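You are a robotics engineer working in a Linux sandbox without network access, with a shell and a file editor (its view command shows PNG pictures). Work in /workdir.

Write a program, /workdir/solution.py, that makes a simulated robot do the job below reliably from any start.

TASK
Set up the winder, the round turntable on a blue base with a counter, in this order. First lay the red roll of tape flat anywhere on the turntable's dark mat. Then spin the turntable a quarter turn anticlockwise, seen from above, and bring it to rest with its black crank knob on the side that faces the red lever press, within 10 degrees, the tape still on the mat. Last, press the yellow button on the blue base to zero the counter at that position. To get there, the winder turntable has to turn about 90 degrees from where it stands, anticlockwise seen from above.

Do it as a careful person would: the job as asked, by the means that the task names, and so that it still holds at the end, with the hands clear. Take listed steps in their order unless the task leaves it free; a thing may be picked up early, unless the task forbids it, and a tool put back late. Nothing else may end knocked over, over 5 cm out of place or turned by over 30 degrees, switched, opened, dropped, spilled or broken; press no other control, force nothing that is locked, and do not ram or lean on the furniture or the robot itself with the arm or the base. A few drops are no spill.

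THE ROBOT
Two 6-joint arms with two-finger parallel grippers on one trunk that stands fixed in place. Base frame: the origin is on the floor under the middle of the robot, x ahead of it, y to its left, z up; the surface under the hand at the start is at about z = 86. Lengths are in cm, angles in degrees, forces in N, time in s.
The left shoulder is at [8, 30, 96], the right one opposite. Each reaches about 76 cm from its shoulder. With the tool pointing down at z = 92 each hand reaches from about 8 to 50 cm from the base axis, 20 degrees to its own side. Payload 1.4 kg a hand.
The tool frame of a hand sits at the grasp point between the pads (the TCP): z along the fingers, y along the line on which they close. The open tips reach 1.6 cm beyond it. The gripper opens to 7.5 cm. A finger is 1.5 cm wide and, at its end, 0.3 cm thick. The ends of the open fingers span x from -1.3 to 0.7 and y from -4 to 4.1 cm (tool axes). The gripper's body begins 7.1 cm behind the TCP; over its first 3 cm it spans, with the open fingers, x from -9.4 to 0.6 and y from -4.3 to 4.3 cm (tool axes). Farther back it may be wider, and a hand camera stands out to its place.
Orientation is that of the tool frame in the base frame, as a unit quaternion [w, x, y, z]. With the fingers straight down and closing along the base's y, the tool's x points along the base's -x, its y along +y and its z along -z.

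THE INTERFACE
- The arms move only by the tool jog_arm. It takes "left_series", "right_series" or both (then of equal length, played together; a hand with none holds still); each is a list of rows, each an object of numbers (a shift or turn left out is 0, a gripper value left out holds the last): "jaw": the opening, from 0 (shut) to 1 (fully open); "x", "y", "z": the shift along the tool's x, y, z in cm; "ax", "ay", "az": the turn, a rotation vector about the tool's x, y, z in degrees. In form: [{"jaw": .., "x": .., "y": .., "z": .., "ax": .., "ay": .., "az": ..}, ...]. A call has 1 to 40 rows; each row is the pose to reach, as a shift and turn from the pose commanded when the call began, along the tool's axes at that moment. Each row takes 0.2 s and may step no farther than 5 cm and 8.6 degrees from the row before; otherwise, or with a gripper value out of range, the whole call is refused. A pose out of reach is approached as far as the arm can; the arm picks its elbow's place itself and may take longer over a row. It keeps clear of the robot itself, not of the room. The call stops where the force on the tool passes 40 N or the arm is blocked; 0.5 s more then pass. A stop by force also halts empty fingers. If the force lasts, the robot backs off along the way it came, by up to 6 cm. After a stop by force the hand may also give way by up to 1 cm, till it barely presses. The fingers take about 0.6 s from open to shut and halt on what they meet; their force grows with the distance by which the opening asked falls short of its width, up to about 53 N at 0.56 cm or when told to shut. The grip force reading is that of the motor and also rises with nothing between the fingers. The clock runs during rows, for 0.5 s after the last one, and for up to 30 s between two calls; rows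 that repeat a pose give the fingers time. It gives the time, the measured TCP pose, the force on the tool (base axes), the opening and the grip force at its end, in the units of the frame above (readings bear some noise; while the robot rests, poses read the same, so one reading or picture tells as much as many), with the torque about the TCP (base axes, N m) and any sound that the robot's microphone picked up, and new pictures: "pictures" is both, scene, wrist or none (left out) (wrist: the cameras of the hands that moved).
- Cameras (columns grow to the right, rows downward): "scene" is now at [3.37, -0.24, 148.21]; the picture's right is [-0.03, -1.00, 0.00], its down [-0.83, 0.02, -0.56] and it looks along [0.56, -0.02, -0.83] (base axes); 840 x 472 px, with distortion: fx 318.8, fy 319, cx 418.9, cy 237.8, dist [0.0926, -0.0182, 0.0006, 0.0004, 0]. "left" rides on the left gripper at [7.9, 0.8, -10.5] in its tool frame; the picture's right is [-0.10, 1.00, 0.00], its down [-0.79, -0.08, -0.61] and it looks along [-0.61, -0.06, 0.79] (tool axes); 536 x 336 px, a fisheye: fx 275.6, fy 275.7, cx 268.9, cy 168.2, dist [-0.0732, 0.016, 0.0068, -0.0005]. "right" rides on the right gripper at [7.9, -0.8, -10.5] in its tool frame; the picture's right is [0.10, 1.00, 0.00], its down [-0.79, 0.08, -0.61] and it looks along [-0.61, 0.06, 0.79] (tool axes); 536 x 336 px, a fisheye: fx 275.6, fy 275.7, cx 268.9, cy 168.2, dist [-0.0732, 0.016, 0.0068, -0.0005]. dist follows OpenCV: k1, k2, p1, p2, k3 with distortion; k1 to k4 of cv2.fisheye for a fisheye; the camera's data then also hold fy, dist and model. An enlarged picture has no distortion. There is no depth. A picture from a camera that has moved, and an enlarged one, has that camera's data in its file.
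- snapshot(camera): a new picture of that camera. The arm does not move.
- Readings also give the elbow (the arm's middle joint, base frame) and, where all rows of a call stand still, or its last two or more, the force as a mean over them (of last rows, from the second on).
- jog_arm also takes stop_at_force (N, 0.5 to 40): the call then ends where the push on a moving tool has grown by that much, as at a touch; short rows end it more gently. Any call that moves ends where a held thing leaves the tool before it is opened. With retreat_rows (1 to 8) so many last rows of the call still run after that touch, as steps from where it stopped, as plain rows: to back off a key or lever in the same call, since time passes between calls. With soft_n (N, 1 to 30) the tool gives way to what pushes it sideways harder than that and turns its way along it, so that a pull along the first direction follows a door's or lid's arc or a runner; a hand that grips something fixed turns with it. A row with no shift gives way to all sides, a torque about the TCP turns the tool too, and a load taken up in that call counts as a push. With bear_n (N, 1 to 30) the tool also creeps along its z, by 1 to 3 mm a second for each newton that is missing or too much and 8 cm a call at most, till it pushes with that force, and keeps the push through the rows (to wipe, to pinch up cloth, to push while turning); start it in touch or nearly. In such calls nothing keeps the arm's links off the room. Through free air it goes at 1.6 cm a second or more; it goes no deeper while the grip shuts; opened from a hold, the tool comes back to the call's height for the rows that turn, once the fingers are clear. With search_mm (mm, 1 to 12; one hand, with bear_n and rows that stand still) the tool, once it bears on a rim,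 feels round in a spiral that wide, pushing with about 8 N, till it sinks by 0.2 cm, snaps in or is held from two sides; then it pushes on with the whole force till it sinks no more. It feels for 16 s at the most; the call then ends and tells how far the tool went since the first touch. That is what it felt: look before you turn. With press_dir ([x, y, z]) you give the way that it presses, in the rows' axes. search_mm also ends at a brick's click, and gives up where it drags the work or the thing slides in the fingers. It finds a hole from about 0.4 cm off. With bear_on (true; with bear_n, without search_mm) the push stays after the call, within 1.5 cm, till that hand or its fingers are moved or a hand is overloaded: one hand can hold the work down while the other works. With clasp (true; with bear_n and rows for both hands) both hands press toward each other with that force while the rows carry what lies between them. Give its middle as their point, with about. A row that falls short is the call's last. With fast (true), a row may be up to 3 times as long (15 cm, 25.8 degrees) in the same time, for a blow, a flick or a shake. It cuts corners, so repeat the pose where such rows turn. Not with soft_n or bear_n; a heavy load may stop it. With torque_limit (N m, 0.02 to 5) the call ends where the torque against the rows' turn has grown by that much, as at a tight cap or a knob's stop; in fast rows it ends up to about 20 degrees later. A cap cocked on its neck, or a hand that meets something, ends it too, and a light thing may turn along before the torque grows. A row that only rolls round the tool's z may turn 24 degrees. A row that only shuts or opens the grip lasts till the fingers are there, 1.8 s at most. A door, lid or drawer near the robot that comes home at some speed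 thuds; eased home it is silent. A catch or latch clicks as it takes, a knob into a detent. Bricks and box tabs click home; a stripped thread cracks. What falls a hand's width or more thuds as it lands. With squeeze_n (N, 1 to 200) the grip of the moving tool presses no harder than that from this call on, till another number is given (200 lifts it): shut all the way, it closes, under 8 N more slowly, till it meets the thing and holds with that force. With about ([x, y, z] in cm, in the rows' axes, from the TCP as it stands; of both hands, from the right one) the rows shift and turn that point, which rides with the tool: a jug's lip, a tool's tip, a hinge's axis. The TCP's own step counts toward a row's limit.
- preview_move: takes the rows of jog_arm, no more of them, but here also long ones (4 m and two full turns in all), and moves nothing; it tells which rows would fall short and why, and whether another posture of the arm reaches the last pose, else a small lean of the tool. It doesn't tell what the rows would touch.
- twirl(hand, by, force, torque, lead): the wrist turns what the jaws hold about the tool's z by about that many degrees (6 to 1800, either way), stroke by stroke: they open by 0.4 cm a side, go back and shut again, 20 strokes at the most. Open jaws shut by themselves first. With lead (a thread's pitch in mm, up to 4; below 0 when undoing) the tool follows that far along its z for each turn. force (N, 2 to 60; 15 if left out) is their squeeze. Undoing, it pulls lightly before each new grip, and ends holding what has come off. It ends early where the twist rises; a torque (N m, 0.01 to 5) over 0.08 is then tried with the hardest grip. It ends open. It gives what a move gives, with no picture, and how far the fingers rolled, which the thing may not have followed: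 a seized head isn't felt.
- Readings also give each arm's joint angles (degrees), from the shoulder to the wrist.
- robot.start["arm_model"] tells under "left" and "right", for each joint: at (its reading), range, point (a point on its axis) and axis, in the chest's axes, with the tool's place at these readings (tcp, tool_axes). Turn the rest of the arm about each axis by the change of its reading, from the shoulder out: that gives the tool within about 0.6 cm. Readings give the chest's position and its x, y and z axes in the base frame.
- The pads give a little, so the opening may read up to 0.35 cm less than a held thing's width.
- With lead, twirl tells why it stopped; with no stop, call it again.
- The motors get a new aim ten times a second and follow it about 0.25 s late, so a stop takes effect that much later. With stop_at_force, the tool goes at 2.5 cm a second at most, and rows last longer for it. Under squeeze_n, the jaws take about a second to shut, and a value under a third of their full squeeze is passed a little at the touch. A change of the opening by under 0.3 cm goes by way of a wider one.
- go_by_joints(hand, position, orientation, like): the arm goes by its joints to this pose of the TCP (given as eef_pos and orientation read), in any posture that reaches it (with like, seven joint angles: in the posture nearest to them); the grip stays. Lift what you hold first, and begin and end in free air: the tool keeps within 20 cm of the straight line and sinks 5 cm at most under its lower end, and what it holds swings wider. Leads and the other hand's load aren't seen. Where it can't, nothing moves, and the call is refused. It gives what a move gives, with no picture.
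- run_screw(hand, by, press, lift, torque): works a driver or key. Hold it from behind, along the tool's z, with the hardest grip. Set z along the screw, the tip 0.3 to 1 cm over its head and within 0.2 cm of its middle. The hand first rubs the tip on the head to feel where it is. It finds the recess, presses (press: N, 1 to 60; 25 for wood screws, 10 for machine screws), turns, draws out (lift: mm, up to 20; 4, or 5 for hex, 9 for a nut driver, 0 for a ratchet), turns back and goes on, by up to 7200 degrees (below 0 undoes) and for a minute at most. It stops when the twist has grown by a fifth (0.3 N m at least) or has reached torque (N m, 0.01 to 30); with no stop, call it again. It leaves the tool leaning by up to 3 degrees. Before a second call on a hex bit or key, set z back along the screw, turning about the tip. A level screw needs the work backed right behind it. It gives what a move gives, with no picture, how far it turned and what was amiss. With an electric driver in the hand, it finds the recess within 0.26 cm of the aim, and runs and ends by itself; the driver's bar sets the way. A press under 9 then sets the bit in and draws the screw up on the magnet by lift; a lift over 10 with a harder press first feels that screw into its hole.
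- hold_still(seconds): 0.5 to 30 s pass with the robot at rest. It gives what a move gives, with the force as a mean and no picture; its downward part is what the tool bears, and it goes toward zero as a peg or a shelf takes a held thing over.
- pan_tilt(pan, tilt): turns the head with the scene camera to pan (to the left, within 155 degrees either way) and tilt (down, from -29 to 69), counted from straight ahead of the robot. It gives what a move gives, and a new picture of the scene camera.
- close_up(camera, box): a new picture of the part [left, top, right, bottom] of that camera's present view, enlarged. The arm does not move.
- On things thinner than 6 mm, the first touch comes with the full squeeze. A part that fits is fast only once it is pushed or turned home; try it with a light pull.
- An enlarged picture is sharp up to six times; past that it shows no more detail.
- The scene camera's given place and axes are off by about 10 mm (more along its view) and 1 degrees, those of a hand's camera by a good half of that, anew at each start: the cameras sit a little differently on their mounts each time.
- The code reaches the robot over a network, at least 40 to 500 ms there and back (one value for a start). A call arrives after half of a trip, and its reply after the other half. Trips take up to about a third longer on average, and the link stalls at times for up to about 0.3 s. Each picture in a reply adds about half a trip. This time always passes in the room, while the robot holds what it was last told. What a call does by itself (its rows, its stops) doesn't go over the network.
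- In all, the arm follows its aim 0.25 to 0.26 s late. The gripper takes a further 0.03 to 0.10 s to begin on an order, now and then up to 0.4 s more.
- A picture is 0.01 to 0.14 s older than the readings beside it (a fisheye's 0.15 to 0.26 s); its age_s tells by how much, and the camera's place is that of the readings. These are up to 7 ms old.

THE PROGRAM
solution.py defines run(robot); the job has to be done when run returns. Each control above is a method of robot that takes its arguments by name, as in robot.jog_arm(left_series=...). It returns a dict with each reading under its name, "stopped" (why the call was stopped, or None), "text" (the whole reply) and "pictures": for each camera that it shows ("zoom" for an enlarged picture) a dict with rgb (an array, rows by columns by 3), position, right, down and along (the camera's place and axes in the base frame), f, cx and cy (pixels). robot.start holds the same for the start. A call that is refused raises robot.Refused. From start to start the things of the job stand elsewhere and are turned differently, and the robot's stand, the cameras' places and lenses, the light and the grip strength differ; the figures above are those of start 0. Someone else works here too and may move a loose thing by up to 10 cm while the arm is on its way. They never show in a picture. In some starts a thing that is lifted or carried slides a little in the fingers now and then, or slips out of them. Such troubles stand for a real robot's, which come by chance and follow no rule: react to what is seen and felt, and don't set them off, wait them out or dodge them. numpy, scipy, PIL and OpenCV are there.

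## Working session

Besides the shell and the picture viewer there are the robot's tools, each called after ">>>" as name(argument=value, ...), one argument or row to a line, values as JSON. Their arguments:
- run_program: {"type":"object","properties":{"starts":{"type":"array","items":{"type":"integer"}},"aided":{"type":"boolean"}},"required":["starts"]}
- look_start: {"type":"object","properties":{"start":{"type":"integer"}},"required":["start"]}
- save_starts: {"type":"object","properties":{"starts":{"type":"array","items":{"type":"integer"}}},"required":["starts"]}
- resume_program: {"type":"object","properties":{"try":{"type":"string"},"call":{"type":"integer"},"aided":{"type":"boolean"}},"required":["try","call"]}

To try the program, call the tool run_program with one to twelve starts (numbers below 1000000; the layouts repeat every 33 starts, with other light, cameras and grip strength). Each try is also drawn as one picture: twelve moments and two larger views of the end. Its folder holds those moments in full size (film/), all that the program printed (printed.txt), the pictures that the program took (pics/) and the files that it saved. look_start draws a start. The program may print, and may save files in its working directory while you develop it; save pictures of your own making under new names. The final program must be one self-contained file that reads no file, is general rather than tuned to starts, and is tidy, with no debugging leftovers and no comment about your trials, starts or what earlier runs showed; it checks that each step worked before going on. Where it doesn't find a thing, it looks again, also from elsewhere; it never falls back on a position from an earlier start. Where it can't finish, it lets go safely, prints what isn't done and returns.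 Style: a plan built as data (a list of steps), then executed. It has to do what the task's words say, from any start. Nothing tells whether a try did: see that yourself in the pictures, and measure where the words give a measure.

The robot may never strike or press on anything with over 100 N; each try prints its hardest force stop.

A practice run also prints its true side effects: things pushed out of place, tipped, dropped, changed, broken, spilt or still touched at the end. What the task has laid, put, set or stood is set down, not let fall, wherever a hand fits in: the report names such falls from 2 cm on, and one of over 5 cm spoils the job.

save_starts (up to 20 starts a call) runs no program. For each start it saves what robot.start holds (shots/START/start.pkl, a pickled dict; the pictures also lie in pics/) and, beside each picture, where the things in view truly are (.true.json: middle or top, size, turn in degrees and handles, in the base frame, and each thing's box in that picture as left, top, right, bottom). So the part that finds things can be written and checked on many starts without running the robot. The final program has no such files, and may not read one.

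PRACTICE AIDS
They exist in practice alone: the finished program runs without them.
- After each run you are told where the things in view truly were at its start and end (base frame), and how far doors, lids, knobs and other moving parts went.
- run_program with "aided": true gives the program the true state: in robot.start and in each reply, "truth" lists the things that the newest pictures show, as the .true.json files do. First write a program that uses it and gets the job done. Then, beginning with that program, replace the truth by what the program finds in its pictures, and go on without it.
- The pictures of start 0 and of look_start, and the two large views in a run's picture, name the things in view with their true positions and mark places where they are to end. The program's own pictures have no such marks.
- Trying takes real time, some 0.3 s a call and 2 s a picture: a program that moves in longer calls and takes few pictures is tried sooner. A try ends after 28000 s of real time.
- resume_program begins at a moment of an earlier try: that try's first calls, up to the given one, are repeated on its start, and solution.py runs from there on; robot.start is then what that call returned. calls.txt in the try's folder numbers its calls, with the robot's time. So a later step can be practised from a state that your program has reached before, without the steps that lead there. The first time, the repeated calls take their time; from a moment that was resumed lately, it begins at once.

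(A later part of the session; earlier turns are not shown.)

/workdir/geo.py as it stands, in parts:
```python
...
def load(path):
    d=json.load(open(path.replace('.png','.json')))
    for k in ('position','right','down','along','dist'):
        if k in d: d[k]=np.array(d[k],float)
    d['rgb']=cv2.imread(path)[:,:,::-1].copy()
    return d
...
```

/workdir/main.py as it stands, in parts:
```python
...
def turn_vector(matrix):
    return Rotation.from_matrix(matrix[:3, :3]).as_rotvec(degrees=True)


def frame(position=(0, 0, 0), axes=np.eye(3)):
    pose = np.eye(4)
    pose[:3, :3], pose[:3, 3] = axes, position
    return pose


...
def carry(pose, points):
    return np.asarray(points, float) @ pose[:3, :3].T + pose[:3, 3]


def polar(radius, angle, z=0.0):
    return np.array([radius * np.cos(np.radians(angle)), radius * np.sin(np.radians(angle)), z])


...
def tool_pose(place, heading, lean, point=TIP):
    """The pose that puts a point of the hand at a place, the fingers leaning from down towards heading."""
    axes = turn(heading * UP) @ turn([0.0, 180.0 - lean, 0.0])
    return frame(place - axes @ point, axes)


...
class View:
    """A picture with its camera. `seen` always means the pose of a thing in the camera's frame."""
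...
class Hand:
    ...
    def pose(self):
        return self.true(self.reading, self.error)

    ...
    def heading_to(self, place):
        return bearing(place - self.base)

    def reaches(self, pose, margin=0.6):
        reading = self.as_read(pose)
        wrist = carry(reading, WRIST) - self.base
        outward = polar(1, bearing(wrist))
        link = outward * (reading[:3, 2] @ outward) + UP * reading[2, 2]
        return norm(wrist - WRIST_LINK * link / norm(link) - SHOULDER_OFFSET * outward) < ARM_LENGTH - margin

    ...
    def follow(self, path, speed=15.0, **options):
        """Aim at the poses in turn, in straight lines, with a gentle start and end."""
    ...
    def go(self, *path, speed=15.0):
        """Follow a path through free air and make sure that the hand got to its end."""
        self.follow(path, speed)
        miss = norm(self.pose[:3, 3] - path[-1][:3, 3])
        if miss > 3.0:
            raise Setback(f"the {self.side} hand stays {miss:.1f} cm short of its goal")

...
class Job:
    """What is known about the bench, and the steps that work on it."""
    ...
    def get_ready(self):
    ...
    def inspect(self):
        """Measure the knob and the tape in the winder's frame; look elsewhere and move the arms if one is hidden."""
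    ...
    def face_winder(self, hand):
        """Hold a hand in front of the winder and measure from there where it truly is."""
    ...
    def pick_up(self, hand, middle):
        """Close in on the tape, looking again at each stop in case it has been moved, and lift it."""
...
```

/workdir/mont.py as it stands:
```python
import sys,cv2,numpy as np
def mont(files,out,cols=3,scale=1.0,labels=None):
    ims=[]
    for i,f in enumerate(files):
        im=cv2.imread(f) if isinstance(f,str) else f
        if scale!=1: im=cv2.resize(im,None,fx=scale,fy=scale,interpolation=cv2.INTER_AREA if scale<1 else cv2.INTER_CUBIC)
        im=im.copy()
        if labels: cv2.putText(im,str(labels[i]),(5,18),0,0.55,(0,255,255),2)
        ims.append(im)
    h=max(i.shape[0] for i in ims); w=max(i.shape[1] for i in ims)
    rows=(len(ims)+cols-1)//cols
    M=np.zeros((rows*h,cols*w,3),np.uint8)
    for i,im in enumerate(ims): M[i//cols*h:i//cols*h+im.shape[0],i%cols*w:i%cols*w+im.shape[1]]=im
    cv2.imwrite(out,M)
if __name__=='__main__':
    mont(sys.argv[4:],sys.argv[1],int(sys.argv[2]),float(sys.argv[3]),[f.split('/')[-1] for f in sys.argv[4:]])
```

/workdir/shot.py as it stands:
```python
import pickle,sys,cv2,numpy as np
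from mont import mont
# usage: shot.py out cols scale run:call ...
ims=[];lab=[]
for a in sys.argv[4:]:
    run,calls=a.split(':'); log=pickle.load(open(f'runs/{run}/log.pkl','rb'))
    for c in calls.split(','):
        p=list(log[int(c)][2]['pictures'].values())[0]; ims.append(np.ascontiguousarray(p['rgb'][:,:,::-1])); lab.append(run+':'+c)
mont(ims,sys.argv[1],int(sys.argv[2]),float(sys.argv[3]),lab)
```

```bash
cd /workdir && cut -c1-200 runs/012_start25/notes.txt | sed -n 22,175p | grep -v -E "snapshot|pan_tilt|close_up"
```

```text
sight_tape [1. 1.] tape [ 47.31 -28.    86.89] (0.0s)
  #18 28.7 r 6 [46.56, -28.06, 89.19] F [-3.2, 0.3, 0.0] w 7.5 el 121.7 
sight_tape [1. 1.] tape [ 47.27 -27.94  86.93] (0.0s)
  #20 31.2 r 7 [48.78, -27.93, 87.33] F [-2.8, 0.5, 1.2] w 7.5 el 118.4 
  #21 33.3 r 7 [49.52, -27.91, 86.21] F [-4.4, 0.8, 0.3] w 7.5 el 117.9 
lower [ 46.56 -27.97  87.71] head 2.9 lean 46.0 miss [0.02 0.09 0.05] tip [ 47.28 -27.85  86.23] (0.0s)
  #22 35.5 r 3 [49.57, -27.93, 86.24] F [-2.8, 0.3, 0.3] w 6.05 el 117.9 
  #23 38.8 r 13 [49.33, -27.92, 93.6] F [-0.8, -1.1, -3.4] w 6.05 el 107.2 
sight_held_tape [ 0.1  -0.    1.37] (0.0s)
spot_on_mat [ 73.75 -23.32  92.81] head 15.8 lean 70.0 spot [-4.77 -6.17  0.95] gap 1.1 (0.5s)
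  #25 42.3 r 10 [63.13, -27.2, 93.77] F [-4.3, 1.1, 0.8] w 6.05 el 97.3 
sight_held_tape [ 0.1  -0.    1.37] (0.0s)
spot_on_mat [ 73.75 -23.32  92.81] head 15.8 lean 70.0 spot [-4.77 -6.17  0.95] gap 1.1 (0.5s)
  #27 45.5 r 8 [75.56, -24.22, 93.74] F [12.2, 0.6, 3.1] w 6.05 el 38.8 
  #28 47.6 r 7 [76.66, -23.79, 92.21] F [4.2, -0.9, 1.7] w 6.05 el 32.0 
  #29 49.8 r 7 [77.7, -23.69, 92.14] F [5.0, 0.0, 4.0] w 6.05 el 27.7 
lower [ 73.75 -23.32  92.81] head 15.8 lean 70.0 miss [ 0.49 -0.14  1.46] tip [ 75.49 -23.1   93.2 ] (0.0s)
  #30 51.5 r 5 [77.42, -23.68, 91.83] F [-18.0, -0.1, 0.1] w 5.98 el 38.2 
press tip [ 75.2  -23.09  92.95] aim [ 74.79 -23.02  90.71] (0.0s)
  #31 53.2 r 3 [77.24, -23.7, 90.7] F [-6.7, -0.2, 0.1] w 7.49 el 36.3 
  #32 55.7 r 9 [76.9, -23.76, 93.29] F [2.5, 0.7, -1.5] w 7.49 el 30.0 
  #33 61.9 r 27 [29.62, -34.9, 102.79] F [1.4, 1.3, 2.1] w 7.49 el 106.0 
inspect (array([ 79.74, -16.82,  91.3 ]), -0.1) knob 180.2 [0.95] tape [-6.17 -6.78  1.16] [-0.01  0.    1.  ] 9.2 [1. 1.] (0.5s)
  #36 67.9 r 16 [57.83, -21.78, 99.85] F [-6.3, -1.1, -2.3] w 7.49 el 67.5 
sight_winder [-4.39 -0.03  0.65 -0.87 -5.75 -2.9 ] [0.89 1.  ] [ 54.92 -21.57 101.31] head 10.0 lean 45.4 (0.1s)
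  #38 73.1 r 3 [57.98, -21.66, 99.84] F [-3.1, -0.6, -1.2] w 0.0 el 67.1 
  #39 75.8 r 10 [70.83, -27.3, 95.92] F [-3.4, -0.2, 0.3] w 0.0 el 56.3 
  #40 77.9 r 7 [71.64, -27.27, 92.97] F [-7.4, -0.4, -0.4] w 0.0 el 54.1 
  #41 80.0 r 7 [72.22, -27.32, 91.56] F [-7.5, -0.7, -0.1] w 0.0 el 52.8 
lower [ 69.08 -27.35  93.38] head 3.5 lean 62.0 miss [0.   0.07 0.02] tip [ 70.18 -27.21  92.11] (0.0s)
  #42 83.3 r 13 [75.02, -25.1, 92.41] F [8.1, -0.2, 1.7] w 0.0 el 29.4 
  #43 85.7 r 8 [73.72, -26.17, 93.1] F [-4.8, 1.8, -0.8] w 0.0 el 53.0 
  #44 91.0 r 23 [29.06, -34.95, 102.79] F [-1.0, 0.1, -1.3] w 0.0 el 106.3 
inspect (array([ 79.74, -16.82,  91.3 ]), -0.1) knob 176.6 [0.95] tape [-6.29 -6.16  1.14] [-0.01  0.    1.  ] 8.8 [1. 1.] (0.6s)
  #47 97.2 r 16 [57.8, -21.78, 99.82] F [-5.6, -1.1, -1.7] w 0.0 el 67.7 
sight_winder [-4.38 -0.02  0.7  -0.84 -5.64 -2.91] [0.89 1.  ] [ 54.87 -21.58 101.32] head 9.4 lean 45.3 (0.1s)
  #49 98.9 r 3 [57.8, -21.77, 99.83] F [-5.3, -0.9, -1.8] w 0.0 el 67.6 
  #50 101.7 r 10 [69.43, -25.18, 95.49] F [-6.9, 0.9, -0.9] w 0.0 el 59.2 
  #51 103.8 r 7 [70.4, -25.1, 93.02] F [-3.9, -0.1, -0.2] w 0.0 el 56.7 
  #52 105.9 r 7 [70.97, -25.07, 91.86] F [-4.3, 0.3, 0.2] w 0.0 el 56.3 
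lower [ 67.82 -25.11  93.4 ] head 5.0 lean 60.0 miss [0.02 0.1  0.3 ] tip [ 68.91 -24.92  92.39] (0.0s)
  #53 109.1 r 12 [74.17, -24.28, 92.24] F [7.4, 0.1, 3.4] w 0.0 el 30.2 
  #54 111.2 r 7 [72.84, -24.4, 93.78] F [-2.4, 1.1, -2.0] w 0.0 el 55.7 
  #55 116.5 r 23 [29.18, -34.97, 102.67] F [1.5, 1.0, -0.8] w 0.0 el 106.7 
inspect (array([ 79.74, -16.82,  91.3 ]), -0.1) knob 170.7 [0.93] tape [-6.23 -5.34  1.16] [-0.01  0.    1.  ] 8.2 [1. 1.] (0.4s)
  #58 122.5 r 16 [57.96, -21.78, 99.84] F [-10.1, -2.0, -4.4] w 0.0 el 67.7 
sight_winder [-4.37 -0.03  0.67 -0.88 -5.7  -2.82] [0.93 1.  ] [ 55.   -21.59 101.31] head 9.4 lean 45.6 (0.1s)
  #60 124.2 r 3 [57.97, -21.78, 99.86] F [-4.8, -1.5, -1.1] w 0.0 el 67.6 
  #61 126.9 r 10 [70.37, -25.54, 96.13] F [-1.8, 0.1, 1.3] w 0.0 el 53.8 
  #62 129.0 r 7 [71.08, -25.48, 93.02] F [-9.6, -0.8, -2.5] w 0.0 el 52.0 
  #63 131.2 r 7 [71.83, -25.44, 91.64] F [-7.2, 0.5, -1.3] w 0.0 el 50.3 
lower [ 68.63 -25.48  93.42] head 4.8 lean 60.0 miss [0.11 0.11 0.03] tip [ 69.78 -25.28  92.13] (0.0s)
  #64 134.0 r 10 [74.21, -24.27, 92.18] F [-0.3, -0.8, 1.9] w 0.0 el 29.5 
  #65 136.0 r 6 [73.49, -24.52, 94.01] F [-7.2, 0.4, -0.5] w 0.0 el 50.2 
  #66 141.4 r 23 [29.2, -34.92, 102.75] F [-0.6, -0.2, -0.9] w 0.0 el 106.2 
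inspect (array([ 79.74, -16.82,  91.3 ]), -0.1) knob 165.7 [0.93] tape [-6.7  -4.79  1.17] [-0.01  0.    1.  ] 8.2 [1. 1.] (0.4s)
  #69 147.4 r 16 [58.01, -21.76, 99.95] F [-5.0, -0.9, -2.4] w 0.0 el 66.7 
sight_winder [-4.38 -0.03  0.67 -0.8  -5.71 -2.86] [0.91 1.  ] [ 55.07 -21.53 101.42] head 9.4 lean 45.5 (0.1s)
  #71 149.2 r 3 [58.02, -21.75, 99.96] F [-4.6, -1.0, -2.6] w 0.0 el 66.7 
  #72 151.7 r 9 [68.67, -23.08, 95.66] F [-6.2, 0.4, -0.1] w 0.0 el 57.4 
  #73 153.9 r 7 [69.7, -23.01, 93.17] F [-8.1, -0.7, -0.2] w 0.0 el 54.5 
  #74 156.0 r 7 [70.32, -23.1, 91.98] F [-5.0, 0.0, 0.4] w 0.0 el 54.0 
lower [ 67.19 -23.04  93.46] head 6.7 lean 58.0 miss [0.05 0.03 0.3 ] tip [ 68.26 -22.88  92.41] (0.0s)
  #75 158.8 r 10 [73.16, -22.64, 92.24] F [4.4, 0.1, 4.5] w 0.0 el 31.7 
  #76 160.7 r 6 [72.0, -22.77, 93.4] F [-0.3, 0.5, -0.2] w 0.0 el 54.5 
  #77 166.1 r 23 [29.24, -34.93, 102.83] F [1.7, 1.0, 2.6] w 0.0 el 106.5 
inspect (array([ 79.74, -16.82,  91.3 ]), -0.1) knob 163.3 [0.94] tape [-6.69 -4.46  1.2 ] [-0.01  0.    1.  ] 8.0 [1. 1.] (0.5s)
  #80 169.5 r 3 [29.23, -34.94, 102.82] F [2.0, 0.4, 2.3] w 0.0 el 106.5 
  #81 173.4 r 16 [57.9, -21.66, 99.86] F [-5.3, -0.9, -1.2] w 0.0 el 67.1 
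sight_winder [-4.39 -0.01  0.68 -0.85 -5.7  -2.89] [0.91 1.  ] [ 54.95 -21.45 101.32] head 9.7 lean 45.3 (0.1s)
stroke 106.7 [69.23 -8.27 92.29] head 10.1 lean 66.0 from 136.9 to -116.4 (0.2s)
  #83 177.1 r 12 [71.0, -8.34, 95.04] F [4.8, 2.1, 2.9] w 0.0 el 43.6 
  #84 179.2 r 7 [71.84, -8.31, 91.94] F [-5.4, -1.3, -0.2] w 0.0 el 40.0 
  #85 181.5 r 8 [72.65, -8.33, 90.85] F [-3.5, -1.2, 1.2] w 0.0 el 37.3 
lower [69.23 -8.27 92.29] head 10.1 lean 66.0 miss [0.15 0.1  0.53] tip [70.56 -7.95 91.64] (0.0s)
  #86 183.6 r 7 [72.81, -8.07, 90.46] F [2.5, 1.2, 2.6] w 0.0 el 44.0 
press tip [70.72 -7.69 91.35] aim [70.01 -8.13 89.1 ] (0.0s)
  #87 192.3 r 40 [76.32, -28.16, 90.39] F [-1.8, 1.2, 2.8] w 0.0 el 42.5 
  #88 195.1 r 10 [76.31, -28.1, 93.02] F [14.6, -0.3, 0.3] w 0.0 el 31.9 
  #89 200.9 r 25 [29.28, -34.76, 102.86] F [2.0, 0.4, 1.2] w 0.0 el 106.3 
inspect (array([ 79.74, -16.82,  91.3 ]), -0.1) knob 262.5 [0.67] tape [ 5.27 -5.57  1.15] [-0.  0.  1.] 7.7 [1. 1.] (0.4s)
  #92 204.2 r 3 [29.27, -34.77, 102.86] F [1.9, 0.9, 1.4] w 0.0 el 106.3 
  #93 208.2 r 16 [57.86, -21.58, 99.87] F [-5.9, -0.4, -2.2] w 0.0 el 67.6 
sight_winder [-4.36 -0.07  0.72 -0.96 -5.66 -2.83] [0.91 1.  ] [ 54.89 -21.37 101.36] head 9.8 lean 45.4 (0.1s)
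stroke 7.4 [ 66.21 -18.39  92.58] head 10.1 lean 50.0 from -173.5 to -166.0 (0.4s)
  #95 211.3 r 8 [67.48, -18.93, 93.54] F [11.8, 1.7, 3.5] w 0.0 el 33.5 
  #96 213.4 r 7 [68.72, -18.66, 92.8] F [7.0, 1.8, 2.0] w 0.0 el 31.2 
  #97 215.8 r 8 [69.33, -18.58, 91.45] F [-3.9, -1.3, 1.2] w 0.0 el 32.7 
lower [ 66.21 -18.39  92.58] head 10.1 lean 50.0 miss [0.17 0.01 0.52] tip [ 67.2  -18.24  91.63] (0.0s)
  #98 217.7 r 6 [69.52, -18.56, 91.1] F [-10.9, -2.4, -0.2] w 0.0 el 42.9 
press tip [ 67.41 -18.21  91.38] aim [ 66.63 -18.32  89.1 ] (0.0s)
  #99 219.4 r 5 [69.69, -19.65, 91.1] F [-7.5, -0.9, 1.6] w 0.0 el 42.6 
  #100 222.2 r 10 [69.39, -19.57, 93.96] F [10.8, 1.9, 0.7] w 0.0 el 30.5 
  #101 227.3 r 22 [29.2, -34.93, 102.86] F [-0.4, 2.0, -1.5] w 0.0 el 106.4 
inspect (array([ 79.74, -16.82,  91.3 ]), -0.1) knob 266.2 [0.66] tape [ 5.59 -5.18  1.19] [-0.  0.  1.] 7.6 [0.85 1.  ] (0.5s)
  #104 230.7 r 3 [29.2, -34.94, 102.86] F [0.3, 1.2, -0.5] w 0.0 el 106.4 
  #105 234.7 r 16 [57.91, -21.55, 99.8] F [-5.8, -1.0, -1.5] w 0.0 el 67.5 
sight_winder [-4.38 -0.09  0.68 -0.96 -5.67 -2.81] [0.91 1.  ] [ 54.97 -21.35 101.29] head 9.5 lean 45.5 (0.1s)
  #107 237.2 r 7 [64.24, -20.67, 94.25] F [8.9, 0.8, 3.4] w 0.0 el 38.2 
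sight_winder [-4.41  0.13  1.61 -1.1  -7.74 -3.07] [0.83 1.  ] [ 61.82 -20.16  96.79] head 9.9 lean 44.2 (0.1s)
  #109 239.9 r 8 [64.86, -20.75, 91.0] F [-1.5, 0.3, 0.3] w 0.0 el 36.9 
  #110 242.4 r 9 [64.84, -20.85, 90.12] F [0.5, 0.7, 6.0] w 0.0 el 40.8 
lower [ 62.83 -20.42  91.63] head 9.6 lean 42.0 miss [-0.31  0.07  1.04] tip [ 63.14 -20.24  91.1 ] (0.0s)
  #111 244.1 r 5 [64.73, -20.83, 90.05] F [5.2, 1.6, 9.0] w 0.0 el 45.0 
press tip [ 63.04 -20.21  91.07] aim [ 63.1  -20.37  88.35] (0.0s)
  #112 245.6 r 4 [64.68, -20.82, 89.98] F [-0.9, -0.5, 10.0] w 0.0 el 47.0 
press tip [ 62.99 -20.2   91.02] aim [ 62.96 -20.4   87.65] (0.0s)
  #113 247.1 r 4 [64.65, -20.81, 89.93] F [-2.7, -0.6, 11.4] w 0.0 el 49.0 
press tip [ 62.97 -20.18  90.99] aim [ 62.82 -20.42  86.95] (0.0s)
  #114 248.7 r 4 [64.63, -20.83, 89.91] F [-1.4, 0.4, 12.5] w 0.0 el 50.7 
press tip [ 62.95 -20.21  90.99] aim [ 62.69 -20.44  86.25] (0.0s)
  #115 252.0 r 13 [64.68, -20.72, 92.47] F [2.0, 0.2, -1.6] w 0.0 el 38.7 
  #116 256.6 r 19 [28.65, -35.0, 101.91] F [-0.1, 2.1, 1.1] w 0.0 el 108.0 
inspect (array([ 79.74, -16.82,  91.3 ]), -0.1) knob 266.2 [0.64] tape [ 5.61 -5.18  1.18] [-0.  0.  1.] 7.6 [0.85 1.  ] (0.6s)
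  #119 260.1 r 3 [28.64, -35.01, 101.91] F [0.7, 1.0, 0.6] w 0.0 el 108.0 
  #120 264.1 r 16 [57.38, -21.83, 98.72] F [-4.8, -1.0, -1.7] w 0.0 el 68.3 
sight_winder [-4.35 -0.01  0.72 -0.9  -5.67 -2.8 ] [0.85 1.  ] [ 54.48 -21.58 100.14] head 9.3 lean 43.4 (0.1s)
  #122 266.4 r 6 [64.21, -20.84, 94.1] F [7.5, 2.2, 3.7] w 0.0 el 39.6 
sight_winder [-4.38  0.06  1.45 -1.07 -7.39 -3.  ] [0.82 1.  ] [ 61.66 -20.44  96.22] head 9.6 lean 43.7 (0.1s)
  #124 269.2 r 8 [64.88, -20.76, 91.17] F [-1.5, 0.3, 0.7] w 0.0 el 37.9 
  #125 271.7 r 9 [65.1, -20.75, 90.17] F [-2.1, 0.1, 2.7] w 0.0 el 39.8  heard: click
lower [ 62.83 -20.42  91.63] head 9.6 lean 42.0 miss [-0.12  0.08  0.89] tip [ 63.33 -20.23  90.95] (0.0s)
  #126 273.6 r 5 [64.92, -20.74, 89.99] F [2.1, 0.2, 6.6] w 0.0 el 45.2 
press tip [ 63.16 -20.21  90.82] aim [ 63.1  -20.37  88.35] (0.0s)
  #127 275.1 r 4 [64.88, -20.77, 89.94] F [0.1, 0.4, 8.9] w 0.0 el 47.3 
```

```bash
cd /workdir && cat > t13.py <<'EOF'
import pickle,sys,numpy as np
from main import *
np.set_printoptions(precision=2,suppress=True,linewidth=170)
for run in sys.argv[1:]:
    log=pickle.load(open(f'runs/{run}/log.pkl','rb'))
    for i,(n,k,r) in enumerate(log):
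        if n=='snapshot' and log[i-1][0]=='jog_arm':
            side=k['camera']; p=log[i-1][2]
            if side+'_series' not in log[i-1][1]: continue
            def rd(r):
                w,*xyz=r[side+'_orientation']; return frame(r[side+'_eef_pos'],Rotation.from_quat([*xyz,w]).as_matrix())
            m=inv(rd(log[0][2]))@View(log[0][2]['pictures'][side]).pose
            R=View(r['pictures'][side]).pose@inv(m)
            print(run,i,'el',p[side+'_joint angles'][3],'moved',R[:3,3]-rd(p)[:3,3],turn_vector(inv(rd(p))@R),'age',r['pictures'][side].get('age_s'), r.get('t'), p['t'])
EOF
python3 t13.py 012_start25 012_start4 012_start2 | cut -c1-150; python3 shot.py a.png 2 1.0 012_start25:106,108,121,123
```

```text
012_start25 10 el 84.4 moved [-0.08  0.02  0.01] [ 0.11 -0.05 -0.03] age 0.172 None 17.8
012_start25 13 el 101.7 moved [-0.04  0.01  0.02] [-0.02 -0.07 -0.02] age 0.202 None 22.5
012_start25 15 el 115.3 moved [-0.05  0.01 -0.02] [-0.08 -0.   -0.03] age 0.182 None 24.5
012_start25 17 el 122.5 moved [-0.06 -0.01 -0.01] [ 0.03 -0.04  0.03] age 0.185 None 26.5
012_start25 19 el 121.7 moved [-0.06  0.   -0.  ] [ 0.08 -0.04  0.02] age 0.195 None 28.7
012_start25 24 el 107.2 moved [-0.08 -0.02  0.01] [ 0.1  -0.06  0.04] age 0.196 None 38.8
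012_start25 26 el 97.3 moved [-0.08 -0.01 -0.04] [-0.08 -0.01 -0.05] age 0.181 None 42.3
012_start25 37 el 67.5 moved [-0.03 -0.    0.01] [ 0.01 -0.03  0.  ] age 0.201 None 67.9
012_start25 48 el 67.7 moved [-0.04 -0.    0.01] [ 0.   -0.1  -0.02] age 0.196 None 97.2
012_start25 59 el 67.7 moved [-0.08 -0.02 -0.  ] [-0.02 -0.09 -0.02] age 0.19 None 122.5
012_start25 70 el 66.7 moved [-0.06  0.04  0.  ] [-0.04 -0.07 -0.  ] age 0.172 None 147.4
012_start25 82 el 67.1 moved [-0.05 -0.02 -0.02] [-0.07 -0.06 -0.06] age 0.185 None 173.4
012_start25 94 el 67.6 moved [-0.09  0.01 -0.02] [ 0.02 -0.07 -0.02] age 0.191 None 208.2
012_start25 106 el 67.5 moved [-0.05  0.02  0.02] [-0.06  0.02 -0.11] age 0.187 None 234.7
012_start25 108 el 38.2 moved [-0.07 -0.   -0.07] [ 0.03 -0.04  0.02] age 0.19 None 237.2
012_start25 121 el 68.3 moved [-0.06  0.01 -0.04] [-0.01 -0.07  0.07] age 0.195 None 264.1
012_start25 123 el 39.6 moved [-0.14 -0.01 -0.26] [-0.05  0.23 -0.05] age 0.184 None 266.4
012_start4 10 el 70.7 moved [-0.07 -0.    0.01] [-0.07  0.06 -0.05] age 0.239 None 17.2
012_start4 13 el 110.4 moved [-0.02 -0.04 -0.03] [-0.11  0.13  0.01] age 0.241 None 21.4
012_start4 15 el 109.8 moved [-0.05 -0.05 -0.02] [-0.    0.08 -0.11] age 0.234 None 23.3
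012_start4 20 el 94.2 moved [-0.   -0.03 -0.03] [-0.06  0.15 -0.05] age 0.25 None 32.9
012_start4 22 el 98.4 moved [-0.04 -0.04 -0.06] [-0.06  0.13 -0.07] age 0.243 None 36.5
012_start4 33 el 63.7 moved [-0.03 -0.09 -0.03] [-0.07  0.15 -0.04] age 0.226 None 60.8
012_start4 46 el 63.8 moved [-0.07  0.01  0.  ] [-0.    0.12 -0.08] age 0.241 None 92.1
012_start4 58 el 65.0 moved [-0.07 -0.02 -0.05] [-0.02  0.11 -0.08] age 0.227 None 124.5
012_start4 70 el 63.2 moved [-0.08 -0.02 -0.03] [-0.05  0.15 -0.1 ] age 0.257 None 150.0
012_start4 72 el 40.7 moved [ 0.   -0.    0.16] [-0.09 -0.2  -0.01] age 0.238 None 152.1
012_start2 10 el 71.5 moved [-0.08 -0.02  0.04] [ 0.04 -0.01 -0.1 ] age 0.222 None 18.5
012_start2 13 el 79.7 moved [-0.06 -0.02  0.06] [ 0.09  0.06 -0.08] age 0.238 None 23.4
012_start2 15 el 74.6 moved [-0.06 -0.03  0.05] [ 0.02 -0.03 -0.1 ] age 0.232 None 25.7
012_start2 20 el 51.7 moved [-0.08 -0.02  0.02] [ 0.08  0.   -0.13] age 0.241 None 35.6
012_start2 22 el 97.3 moved [-0.15 -0.03  0.02] [-0.06 -0.02 -0.07] age 0.245 None 40.1
012_start2 34 el 70.6 moved [-0.13 -0.03  0.03] [ 0.   -0.08 -0.1 ] age 0.216 None 70.9
012_start2 46 el 70.5 moved [-0.08 -0.03  0.03] [-0.04 -0.01 -0.08] age 0.234 None 104.8
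012_start2 48 el 40.9 moved [-0.1  -0.02  0.04] [-0.    0.   -0.01] age 0.242 None 107.2
```

View /workdir/v/a.png

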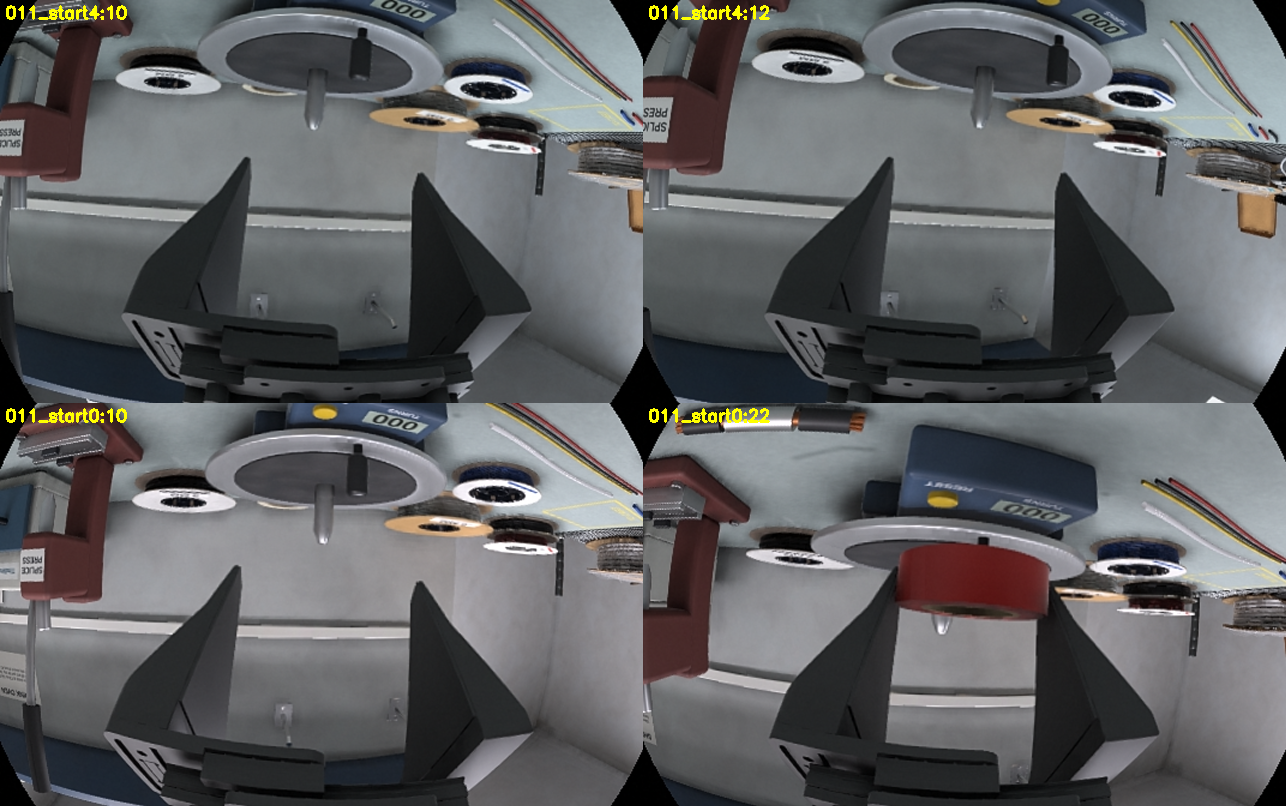

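```bash
cd /workdir && for s in 4 0 5 15 2; do echo == $s; grep -E "^(sight_winder|lower|press|inspect|spot_on|stroke)" runs/012_start$s/notes.txt | cut -c1-135 | awk '!/^spot_on/ || !(n++%2==0)'; done
```

```text
== 4
inspect (array([ 82.45, -10.91,  91.3 ]), 0.3) knob 179.9 [0.94] tape [-34.72   9.01  -4.65] [0.01 0.   1.  ] 35.9 [1. 1.] (0.6s)
sight_winder [-1.65  0.79  0.73  0.21 -5.33 -0.8 ] [0.94 1.  ] [ 57.83 -16.22 103.07] head 13.1 lean 51.0 (0.1s)
lower [46.58 -2.65 87.52] head 34.0 lean 46.0 miss [0.01 0.03 0.11] tip [47.19 -2.22 86.1 ] (0.0s)
spot_on_mat [ 75.45 -16.87  93.34] head 20.9 lean 70.0 spot [-5.64 -5.39  0.95] gap 1.2 (0.4s)
lower [ 75.45 -16.87  93.34] head 20.9 lean 70.0 miss [ 0.17 -0.2   1.35] tip [ 76.82 -16.62  93.6 ] (0.0s)
press tip [ 76.75 -16.61  93.54] aim [ 76.45 -16.48  91.24] (0.0s)
inspect (array([ 82.45, -10.91,  91.3 ]), 0.3) knob 180.6 [0.93] tape [-6.82 -6.26  1.11] [-0.01  0.    1.  ] 9.3 [1. 1.] (0.4s)
sight_winder [-1.67  0.89  0.79  0.13 -4.98 -1.  ] [0.86 1.  ] [ 58.08 -17.02 101.57] head 13.9 lean 45.7 (0.1s)
lower [ 70.9  -20.78  93.33] head 8.9 lean 62.0 miss [0.1  0.05 0.25] tip [ 72.1  -20.56  92.31] (0.0s)
inspect (array([ 82.45, -10.91,  91.3 ]), 0.3) knob 177.8 [0.95] tape [-5.88 -4.82  1.17] [-0.01  0.    1.  ] 7.6 [1. 1.] (0.4s)
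sight_winder [-1.62  0.83  0.81  0.24 -5.49 -0.93] [0.92 1.  ] [ 58.27 -17.34 101.64] head 13.0 lean 46.1 (0.1s)
stroke 92.2 [70.48 -4.4  92.33] head 14.0 lean 64.0 from 147.6 to -120.2 (0.3s)
lower [70.48 -4.4  92.33] head 14.0 lean 64.0 miss [0.11 0.11 0.61] tip [71.73 -4.   91.73] (0.0s)
press tip [71.81 -3.8  91.13] aim [71.22 -4.21 89.1 ] (0.0s)
inspect (array([ 82.45, -10.91,  91.3 ]), 0.3) knob 262.0 [0.81] tape [ 4.05 -6.05  1.14] [-0.01 -0.    1.  ] 7.3 [1. 1.] (0.6s)
sight_winder [-1.61  0.81  0.77  0.19 -5.6  -1.03] [0.89 1.  ] [ 57.97 -17.28 101.43] head 13.5 lean 46.0 (0.1s)
stroke 7.9 [ 69.   -13.36  92.55] head 14.0 lean 52.0 from -170.3 to -162.4 (0.5s)
lower [ 69.   -13.36  92.55] head 14.0 lean 52.0 miss [ 0.07 -0.1   0.33] tip [ 69.94 -13.25  91.44] (0.0s)
press tip [ 70.13 -13.24  91.18] aim [ 69.46 -13.25  89.1 ] (0.0s)
inspect (array([ 82.45, -10.91,  91.3 ]), 0.3) knob 266.0 [0.75] tape [ 4.49 -5.74  1.13] [-0.01 -0.    1.  ] 7.3 [1. 1.] (0.5s)
sight_winder [-1.64  0.83  0.74  0.56 -5.32 -0.92] [0.9 1. ] [ 58.2  -17.22 101.37] head 13.1 lean 45.5 (0.1s)
sight_winder [-1.59  0.88  1.15  0.16 -6.22 -1.03] [0.79 1.  ] [ 64.51 -15.21  96.79] head 14.2 lean 46.0 (0.1s)
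lower [ 65.54 -14.72  91.6 ] head 14.4 lean 44.0 miss [ 0.19 -0.07  0.65] tip [ 66.41 -14.62  90.71] (0.0s)
press tip [ 66.57 -14.63  90.38] aim [ 65.85 -14.64  88.35] (0.0s)
press tip [ 66.61 -14.59  90.34] aim [ 65.72 -14.68  87.65] (0.0s)
inspect (array([ 82.45, -10.91,  91.3 ]), 0.3) knob 266.0 [0.74] tape [ 4.53 -5.75  1.1 ] [-0.01 -0.    1.  ] 7.3 [1. 1.] (0.5s)
== 0
inspect (array([ 76.14, -17.37,  91.3 ]), 0.3) knob 179.9 [0.93] tape [-28.2   32.22  -4.7 ] [-0.    0.01  1.  ] 42.8 [1. 1.] (0.6s)
sight_winder [-2.75 -0.85  0.73 -0.59 -4.94  1.97] [0.94 1.  ] [ 49.64 -22.41 102.59] head 10.0 lean 50.0 (0.1s)
lower [46.76 14.04 88.21] head 47.2 lean 46.0 miss [ 0.04 -0.04  0.23] tip [47.28 14.53 86.91] (0.0s)
spot_on_mat [ 70.8  -23.16  93.41] head 6.0 lean 56.0 spot [-4.44 -5.67  0.95] gap 1.0 (0.3s)
lower [ 70.8  -23.16  93.41] head 6.0 lean 56.0 miss [ 0.11 -0.02  0.79] tip [ 71.88 -23.08  92.81] (0.0s)
press tip [ 72.55 -23.02  93.73] aim [ 71.57 -23.08  91.02] (0.0s)
inspect (array([ 76.14, -17.37,  91.3 ]), 0.3) knob 180.1 [0.94] tape [-5.65 -5.42  1.29] [-0.01 -0.    1.  ] 7.8 [1. 1.] (0.5s)
sight_winder [-2.67 -0.86  0.67 -0.41 -4.79  2.02] [0.94 1.  ] [ 51.7  -22.03 101.28] head 9.2 lean 45.7 (0.1s)
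stroke 89.8 [ 64.81 -10.23  92.58] head 10.2 lean 50.0 from 145.0 to -125.2 (0.5s)
lower [ 64.81 -10.23  92.58] head 10.2 lean 50.0 miss [0.17 0.06 0.39] tip [ 65.8  -10.03  91.5 ] (0.0s)
press tip [66.38 -9.44 91.37] aim [ 65.22 -10.16  89.1 ] (0.0s)
inspect (array([ 76.14, -17.37,  91.3 ]), 0.3) knob 266.5 [0.55] tape [ 5.09 -5.6   1.08] [-0.01  0.    1.  ] 7.6 [0.93 1.  ] (0.5s)
sight_winder [-2.68 -0.87  0.74 -0.48 -4.89  2.  ] [0.91 1.  ] [ 51.31 -22.01 101.3 ] head 9.6 lean 45.5 (0.1s)
sight_winder [-2.65 -0.6   0.58 -0.56 -4.99  1.72] [0.79 1.  ] [ 57.65 -20.97  95.36] head 9.6 lean 40.7 (0.1s)
lower [ 59.31 -21.07  91.65] head 9.5 lean 40.0 miss [0.02 0.09 0.17] tip [ 59.88 -20.9   90.21] (0.0s)
press tip [ 60.19 -20.88  89.87] aim [ 59.53 -21.04  88.35] (0.0s)
press tip [ 60.18 -20.87  89.82] aim [ 59.39 -21.06  87.65] (0.0s)
inspect (array([ 76.14, -17.37,  91.3 ]), 0.3) knob 266.5 [0.58] tape [ 5.12 -5.61  1.06] [-0.01  0.    1.  ] 7.6 [0.93 1.  ] (0.5s)
== 5
inspect (array([ 76.  , -16.46,  91.3 ]), 0.5) knob 179.9 [0.95] tape [-25.18  31.65  -4.59] [ 0.01 -0.    1.  ] 40.4 [1. 1.] (0.8s)
sight_winder [ 0.55 -0.55 -0.99 -1.22  5.49  0.78] [0.85 1.  ] [ 50.3  -21.97  99.54] head 11.8 lean 40.2 (0.1s)
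lower [49.45 14.79 88.  ] head 45.9 lean 46.0 miss [ 0.02 -0.04  0.19] tip [49.98 15.28 86.66] (0.0s)
spot_on_mat [ 71.19 -22.75  93.39] head 6.3 lean 48.0 spot [-3.77 -6.13  0.95] gap 1.9 (0.3s)
lower [ 71.19 -22.75  93.39] head 6.3 lean 48.0 miss [-0.17  0.04  0.27] tip [ 71.79 -22.64  92.16] (0.0s)
press tip [ 72.47 -22.59  92.05] aim [ 71.76 -22.69  90.89] (0.0s)
inspect (array([ 76.  , -16.46,  91.3 ]), 0.5) knob 182.0 [0.94] tape [-4.55 -5.62  1.2 ] [-0.01  0.    1.  ] 7.2 [1. 1.] (0.7s)
sight_winder [ 0.52 -0.52 -0.93 -1.19  5.68  0.62] [0.94 1.  ] [ 51.34 -21.48 101.28] head 10.1 lean 45.5 (0.1s)
stroke 87.9 [64.56 -9.63 92.63] head 10.9 lean 46.0 from 146.4 to -125.6 (0.4s)
lower [64.56 -9.63 92.63] head 10.9 lean 46.0 miss [0.12 0.06 0.51] tip [65.41 -9.43 91.62] (0.0s)
press tip [65.9  -8.89 91.33] aim [64.88 -9.57 89.1 ] (0.0s)
inspect (array([ 76.  , -16.46,  91.3 ]), 0.5) knob 266.3 [0.57] tape [ 5.1  -4.8   1.09] [-0.01 -0.    1.  ] 7.0 [0.81 1.  ] (0.5s)
sight_winder [ 0.55 -0.57 -0.96 -1.27  5.61  0.67] [0.93 1.  ] [ 51.44 -21.68 101.4 ] head 10.3 lean 45.7 (0.1s)
sight_winder [ 0.58 -0.42 -0.92 -1.39  5.54  0.53] [0.79 1.  ] [ 57.69 -20.5   95.58] head 10.3 lean 41.0 (0.1s)
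lower [ 59.19 -20.25  91.65] head 10.4 lean 40.0 miss [ 0.11 -0.01  0.13] tip [ 59.85 -20.16  90.18] (0.0s)
press tip [ 60.14 -20.08  89.86] aim [ 59.41 -20.21  88.35] (0.0s)
press tip [ 60.13 -20.06  89.81] aim [ 59.27 -20.24  87.65] (0.0s)
inspect (array([ 76.  , -16.46,  91.3 ]), 0.5) knob 266.3 [0.57] tape [ 5.09 -4.8   1.11] [-0.01 -0.    1.  ] 7.0 [0.8 1. ] (0.5s)
== 15
inspect (array([76.92, 14.03, 91.3 ]), 0.6) knob 180.0 [0.92] tape [-21.89  -0.7   -4.47] [-0.01  0.01  1.  ] 21.9 [1. 1.] (0.6s)
sight_winder [ 0.16  0.93 -0.3  -1.4   2.82 -0.26] [0.88 1.  ] [ 52.18  21.07 100.5 ] head -10.0 lean 42.7 (0.1s)
lower [54.01 13.49 87.81] head -19.0 lean 46.0 miss [-0.04 -0.   -0.02] tip [54.64 13.27 86.26] (0.0s)
spot_on_mat [71.54 19.54 94.  ] head -9.1 lean 52.0 spot [-4.7   5.45  0.95] gap 1.8 (0.3s)
lower [71.54 19.54 94.  ] head -9.1 lean 52.0 miss [ 0.03 -0.04  0.54] tip [72.44 19.36 93.1 ] (0.0s)
press tip [73.07 19.29 92.94] aim [72.21 19.44 91.55] (0.0s)
inspect (array([76.92, 14.03, 91.3 ]), 0.6) knob 178.7 [0.94] tape [-4.14  4.78  1.1 ] [-0.01 -0.    1.  ] 6.3 [1. 1.] (0.5s)
sight_winder [ 0.15  0.89 -0.42 -1.48  2.89 -0.35] [0.91 1.  ] [ 52.52  19.83 101.2 ] head -11.9 lean 45.7 (0.1s)
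stroke 91.3 [69.5  25.08 92.63] head -12.7 lean 46.0 from 121.1 to -147.6 (0.5s)
lower [69.5  25.08 92.63] head -12.7 lean 46.0 miss [0.25 0.01 0.26] tip [70.48 24.93 91.37] (0.0s)
press tip [71.17 25.23 91.41] aim [69.81 25.01 89.1 ] (0.0s)
inspect (array([76.92, 14.03, 91.3 ]), 0.6) knob 264.4 [0.47] tape [-5.06 -4.05  1.2 ] [-0.01 -0.    1.  ] 6.5 [1. 1.] (0.5s)
sight_winder [ 0.16  0.78 -0.32 -1.63  2.78 -0.41] [0.93 1.  ] [ 52.53  19.7  101.34] head -11.5 lean 45.8 (0.1s)
stroke 5.6 [63.89 17.61 92.63] head -12.7 lean 46.0 from 164.0 to 169.6 (0.4s)
lower [63.89 17.61 92.63] head -12.7 lean 46.0 miss [ 0.12 -0.01  0.27] tip [64.72 17.45 91.37] (0.0s)
press tip [65.19 17.32 91.37] aim [64.2  17.54 89.1 ] (0.0s)
inspect (array([76.92, 14.03, 91.3 ]), 0.6) knob 267.4 [0.62] tape [-4.82 -4.27  1.16] [-0.01 -0.    1.  ] 6.4 [1. 1.] (0.4s)
sight_winder [ 0.15  0.79 -0.32 -1.58  2.8  -0.39] [0.89 1.  ] [ 52.62  19.81 101.36] head -11.8 lean 45.8 (0.1s)
sight_winder [ 0.33  0.66 -0.41 -1.8   2.83 -0.54] [0.76 1.  ] [59.01 11.25 95.47] head -18.9 lean 40.7 (0.1s)
lower [60.15 10.63 91.65] head -19.7 lean 40.0 miss [ 0.24 -0.02  0.52] tip [60.93 10.43 90.58] (0.0s)
press tip [60.95 10.45 89.92] aim [60.35 10.56 88.35] (0.0s)
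press tip [60.96 10.48 89.87] aim [60.22 10.61 87.65] (0.0s)
inspect (array([76.92, 14.03, 91.3 ]), 0.6) knob 267.2 [0.56] tape [-4.81 -4.27  1.15] [-0.01 -0.    1.  ] 6.4 [1. 1.] (0.5s)
== 2
inspect (array([ 82.36, -11.75,  91.3 ]), 0.2) knob 180.0 [0.96] tape [-27.98  19.99  -4.73] [ 0. -0.  1.] 34.4 [1. 1.] (0.7s)
sight_winder [-0.26 -0.06  0.02  0.22 -0.78  0.55] [0.92 1.  ] [ 58.02 -17.84 101.7 ] head 12.5 lean 46.6 (0.1s)
lower [53.2   7.74 87.89] head 38.6 lean 46.0 miss [-0.02 -0.02  0.  ] tip [53.74  8.16 86.36] (0.0s)
spot_on_mat [ 76.69 -17.59  93.09] head 20.1 lean 68.0 spot [-4.7  -5.46  0.95] gap 1.0 (0.3s)
lower [ 76.69 -17.59  93.09] head 20.1 lean 68.0 miss [ 0.32 -0.    1.14] tip [ 78.2  -17.16  93.11] (0.0s)
press tip [ 78.25 -17.2   91.86] aim [ 77.67 -17.23  90.94] (0.0s)
inspect (array([ 82.36, -11.75,  91.3 ]), 0.2) knob 179.8 [0.98] tape [-4.79 -5.51  1.14] [-0.01  0.    1.  ] 7.3 [1. 1.] (0.6s)
sight_winder [-0.23 -0.03  0.05  0.26 -0.77  0.57] [0.9 1. ] [ 58.   -17.82 101.67] head 13.1 lean 46.1 (0.1s)
stroke 90.1 [70.43 -5.29 92.41] head 13.4 lean 60.0 from 148.2 to -121.7 (0.4s)
lower [70.43 -5.29 92.41] head 13.4 lean 60.0 miss [0.15 0.09 0.35] tip [71.62 -4.95 91.46] (0.0s)
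press tip [72.12 -4.46 91.4 ] aim [71.08 -5.13 89.1 ] (0.0s)
inspect (array([ 82.36, -11.75,  91.3 ]), 0.2) knob 268.2 [0.7] tape [ 5.2  -4.7   1.15] [-0.01 -0.    1.  ] 7.0 [0.85 1.  ] (0.5s)
sight_winder [-0.25 -0.02 -0.05  0.27 -0.81  0.51] [0.92 1.  ] [ 58.05 -17.85 101.44] head 12.9 lean 45.9 (0.1s)
sight_winder [-0.03  0.01  0.03  0.26 -0.69  0.49] [0.77 1.  ] [ 64.17 -16.06  95.74] head 13.2 lean 40.7 (0.1s)
lower [ 65.54 -15.48  91.65] head 13.7 lean 40.0 miss [ 0.17 -0.02  0.25] tip [ 66.27 -15.37  90.31] (0.0s)
press tip [ 66.35 -15.4   89.91] aim [ 65.75 -15.43  88.35] (0.0s)
press tip [ 66.37 -15.45  89.83] aim [ 65.61 -15.46  87.65] (0.0s)
inspect (array([ 82.36, -11.75,  91.3 ]), 0.2) knob 268.2 [0.71] tape [ 5.21 -4.71  1.14] [-0. -0.  1.] 7.0 [0.86 1.  ] (0.5s)
```

```bash
cd /workdir && rm -f a.png && cat > exp1.py <<'EOF'


def run(robot):
    import pickle
    job = Job(robot)
    job.get_ready(); job.inspect()
    hand = job.hand
    data = []
    def rec(tag):
        r = robot.hold_still(seconds=0.5)
        p = robot.snapshot(camera=hand.side)
        tape = [t for t in p.get('truth', []) if t['name'] == 'insulating tape']
        data.append((tag, r, p, tape, hand.error.copy()))
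    job.face_winder(hand); rec('face')
    for d, z, lean in ((30, 9, 46), (20, 9, 42), (19, 6, 38), (20, 12, 36), (36, 8, 52)):
        h = hand.heading_to(job.pivot)
        pose = tool_pose(job.pivot + polar(-d, h, z), h, lean)
        if hand.reaches(pose):
            hand.go(pose); rec('view')
    job.pick_up(hand, carry(job.winder, job.tape.place)); rec('held')
    h = hand.heading_to(job.pivot) - 24 * hand.sign
    for r, z, lean in [(35, 95, 46), (45, 95, 46), (55, 95, 46), (60, 95, 46), (64, 95, 46), (60, 95, 46), (45, 95, 68), (55, 95, 68),
                       (62, 95, 68), (67, 95, 68), (70, 95, 68), (71.5, 95, 68), (70, 95, 68), (70, 99, 68), (70, 95, 68), (62, 95, 68), (45, 95, 46)]:
        pose = tool_pose(hand.base + polar(r, h, z - 96), h, lean)
        if hand.reaches(pose, 0.3):
            hand.follow([pose], 8.0); rec('held')
    pickle.dump((robot.start, hand.side, hand.mount, job.winder, data), open('exp.pkl', 'wb'))
EOF
cat main.py exp1.py > solution.py
```

```text
(no output)
```

>>> run_program(
  starts=[25,5],
  aided=true,
)

```text
start 25: the program ran to its end; ended at 85 s after 56 calls; force stops 0; side effects: tape is still touched; picture: runs/013_start25/film.png
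truly, at the start (base frame, cm): insulating tape middle [57.5, -24.0, 86.9], turned -130.0 degrees; winder mat top [82.0, -17.0, 91.3], turned -90.0 degrees; winder turntable middle [81.8, -17.0, 91.0], turned to 0.0 degrees (shut 0.0, open 360.0); counter reset button middle [65.9, -20.5, 89.7], slid to -0.0 (shut 0.0, open 0.3); black cut heat-shrink sleeve middle [61.7, 40.5, 86.4]; red cut heat-shrink sleeve middle [64.0, 38.5, 86.4]; blue cut heat-shrink sleeve middle [66.3, 36.5, 86.4]; test splice middle [62.7, -46.7, 86.8], turned -94.0 degrees; red cut wire middle [62.3, 10.5, 86.2]; black cut wire middle [63.2, 9.8, 86.2]; yellow cut wire middle [64.1, 9.1, 86.2]; cut length of spiral wrap middle [67.9, 10.5, 86.3]; press ram middle [71.5, -47.0, 101.5], slid to -0.0 (shut 0.0, open 3.8); test splice middle [62.7, -61.7, 86.8], turned -89.0 degrees; spiral wrap tail middle [59.5, 69.8, 88.3]
truly, at the end (base frame, cm): insulating tape middle [45.7, -4.6, 95.1], turned -103.0 degrees; winder mat top [82.0, -17.0, 91.3], turned -90.0 degrees; winder turntable middle [81.8, -17.0, 91.0], turned to 0.0 degrees (shut 0.0, open 360.0); counter reset button middle [65.9, -20.5, 89.7], slid to -0.0 (shut 0.0, open 0.3); red cut wire middle [62.3, 10.5, 86.2]; black cut wire middle [63.2, 9.8, 86.2]; yellow cut wire middle [64.1, 9.1, 86.2]; cut length of spiral wrap middle [67.9, 10.5, 86.3]; blue tubing reel middle [79.5, 8.0, 87.4], turned -90.0 degrees; black cut heat-shrink sleeve middle [61.7, 40.5, 86.4]; red cut heat-shrink sleeve middle [64.0, 38.5, 86.4]; blue cut heat-shrink sleeve middle [66.3, 36.5, 86.4]
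truly, parts that move: winder turntable turns from 0 (shut) to 360 (open) degrees: 0 at the start, 0 to 0 on the way, 0 at the end; counter reset button slides from 0 (shut) to 3 (open) mm: -0 at the start, -0 to -0 on the way, -0 at the end; press ram slides from 0 (shut) to 38 (open) mm: -0 at the start, -0 to -0 on the way, -0 at the end; press lever turns from 0 (shut) to 70 (open) degrees: -0 at the start, -0 to -0 on the way, -0 at the end

start 5: the program ran to its end; ended at 147 s after 89 calls; force stops 0; side effects: tape is still touched; picture: runs/013_start5/film.png
truly, at the start (base frame, cm): insulating tape middle [51.5, 14.4, 86.9], turned 157.0 degrees; winder mat top [77.0, -17.0, 91.3], turned -90.0 degrees; winder turntable middle [76.8, -17.0, 91.0], turned to 0.0 degrees (shut 0.0, open 360.0); counter reset button middle [60.9, -20.5, 89.7], slid to -0.0 (shut 0.0, open 0.3); test splice middle [57.7, -31.5, 86.8], turned -94.0 degrees; black cut heat-shrink sleeve middle [56.7, 40.5, 86.4]; red cut heat-shrink sleeve middle [59.0, 38.5, 86.4]; blue cut heat-shrink sleeve middle [61.3, 36.5, 86.4]; test splice middle [57.7, -46.5, 86.8], turned -89.0 degrees; red cut wire middle [57.3, 10.5, 86.2]; black cut wire middle [58.2, 9.8, 86.2]; yellow cut wire middle [59.1, 9.1, 86.2]; cut length of spiral wrap middle [62.9, 10.5, 86.3]; press ram middle [66.5, -47.0, 101.5], slid to -0.0 (shut 0.0, open 3.8); blue tubing reel middle [74.5, 8.0, 87.4], turned -90.0 degrees; press lever middle [66.8, -50.6, 114.0], turned to -0.0 degrees (shut 0.0, open 70.0)
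truly, at the end (base frame, cm): insulating tape middle [44.0, -4.6, 95.2], turned 147.0 degrees; winder mat top [77.0, -17.0, 91.3], turned -90.0 degrees; winder turntable middle [76.8, -17.0, 91.0], turned to 0.0 degrees (shut 0.0, open 360.0); counter reset button middle [60.9, -20.5, 89.7], slid to -0.0 (shut 0.0, open 0.3); red cut wire middle [57.3, 10.5, 86.2]; black cut wire middle [58.2, 9.8, 86.2]; yellow cut wire middle [59.1, 9.1, 86.2]; cut length of spiral wrap middle [62.9, 10.5, 86.3]; test splice middle [57.7, -31.5, 86.8], turned -94.0 degrees; blue tubing reel middle [74.5, 8.0, 87.4], turned -90.0 degrees; black cut heat-shrink sleeve middle [56.7, 40.5, 86.4]; red cut heat-shrink sleeve middle [59.0, 38.5, 86.4]; blue cut heat-shrink sleeve middle [61.3, 36.5, 86.4]; test splice middle [57.7, -46.5, 86.8], turned -89.0 degrees
truly, parts that move: winder turntable turns from 0 (shut) to 360 (open) degrees: 0 at the start, 0 to 0 on the way, 0 at the end; counter reset button slides from 0 (shut) to 3 (open) mm: -0 at the start, -0 to -0 on the way, -0 at the end; press ram slides from 0 (shut) to 38 (open) mm: -0 at the start, -0 to -0 on the way, -0 at the end; press lever turns from 0 (shut) to 70 (open) degrees: -0 at the start, -0 to -0 on the way, -0 at the end
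```

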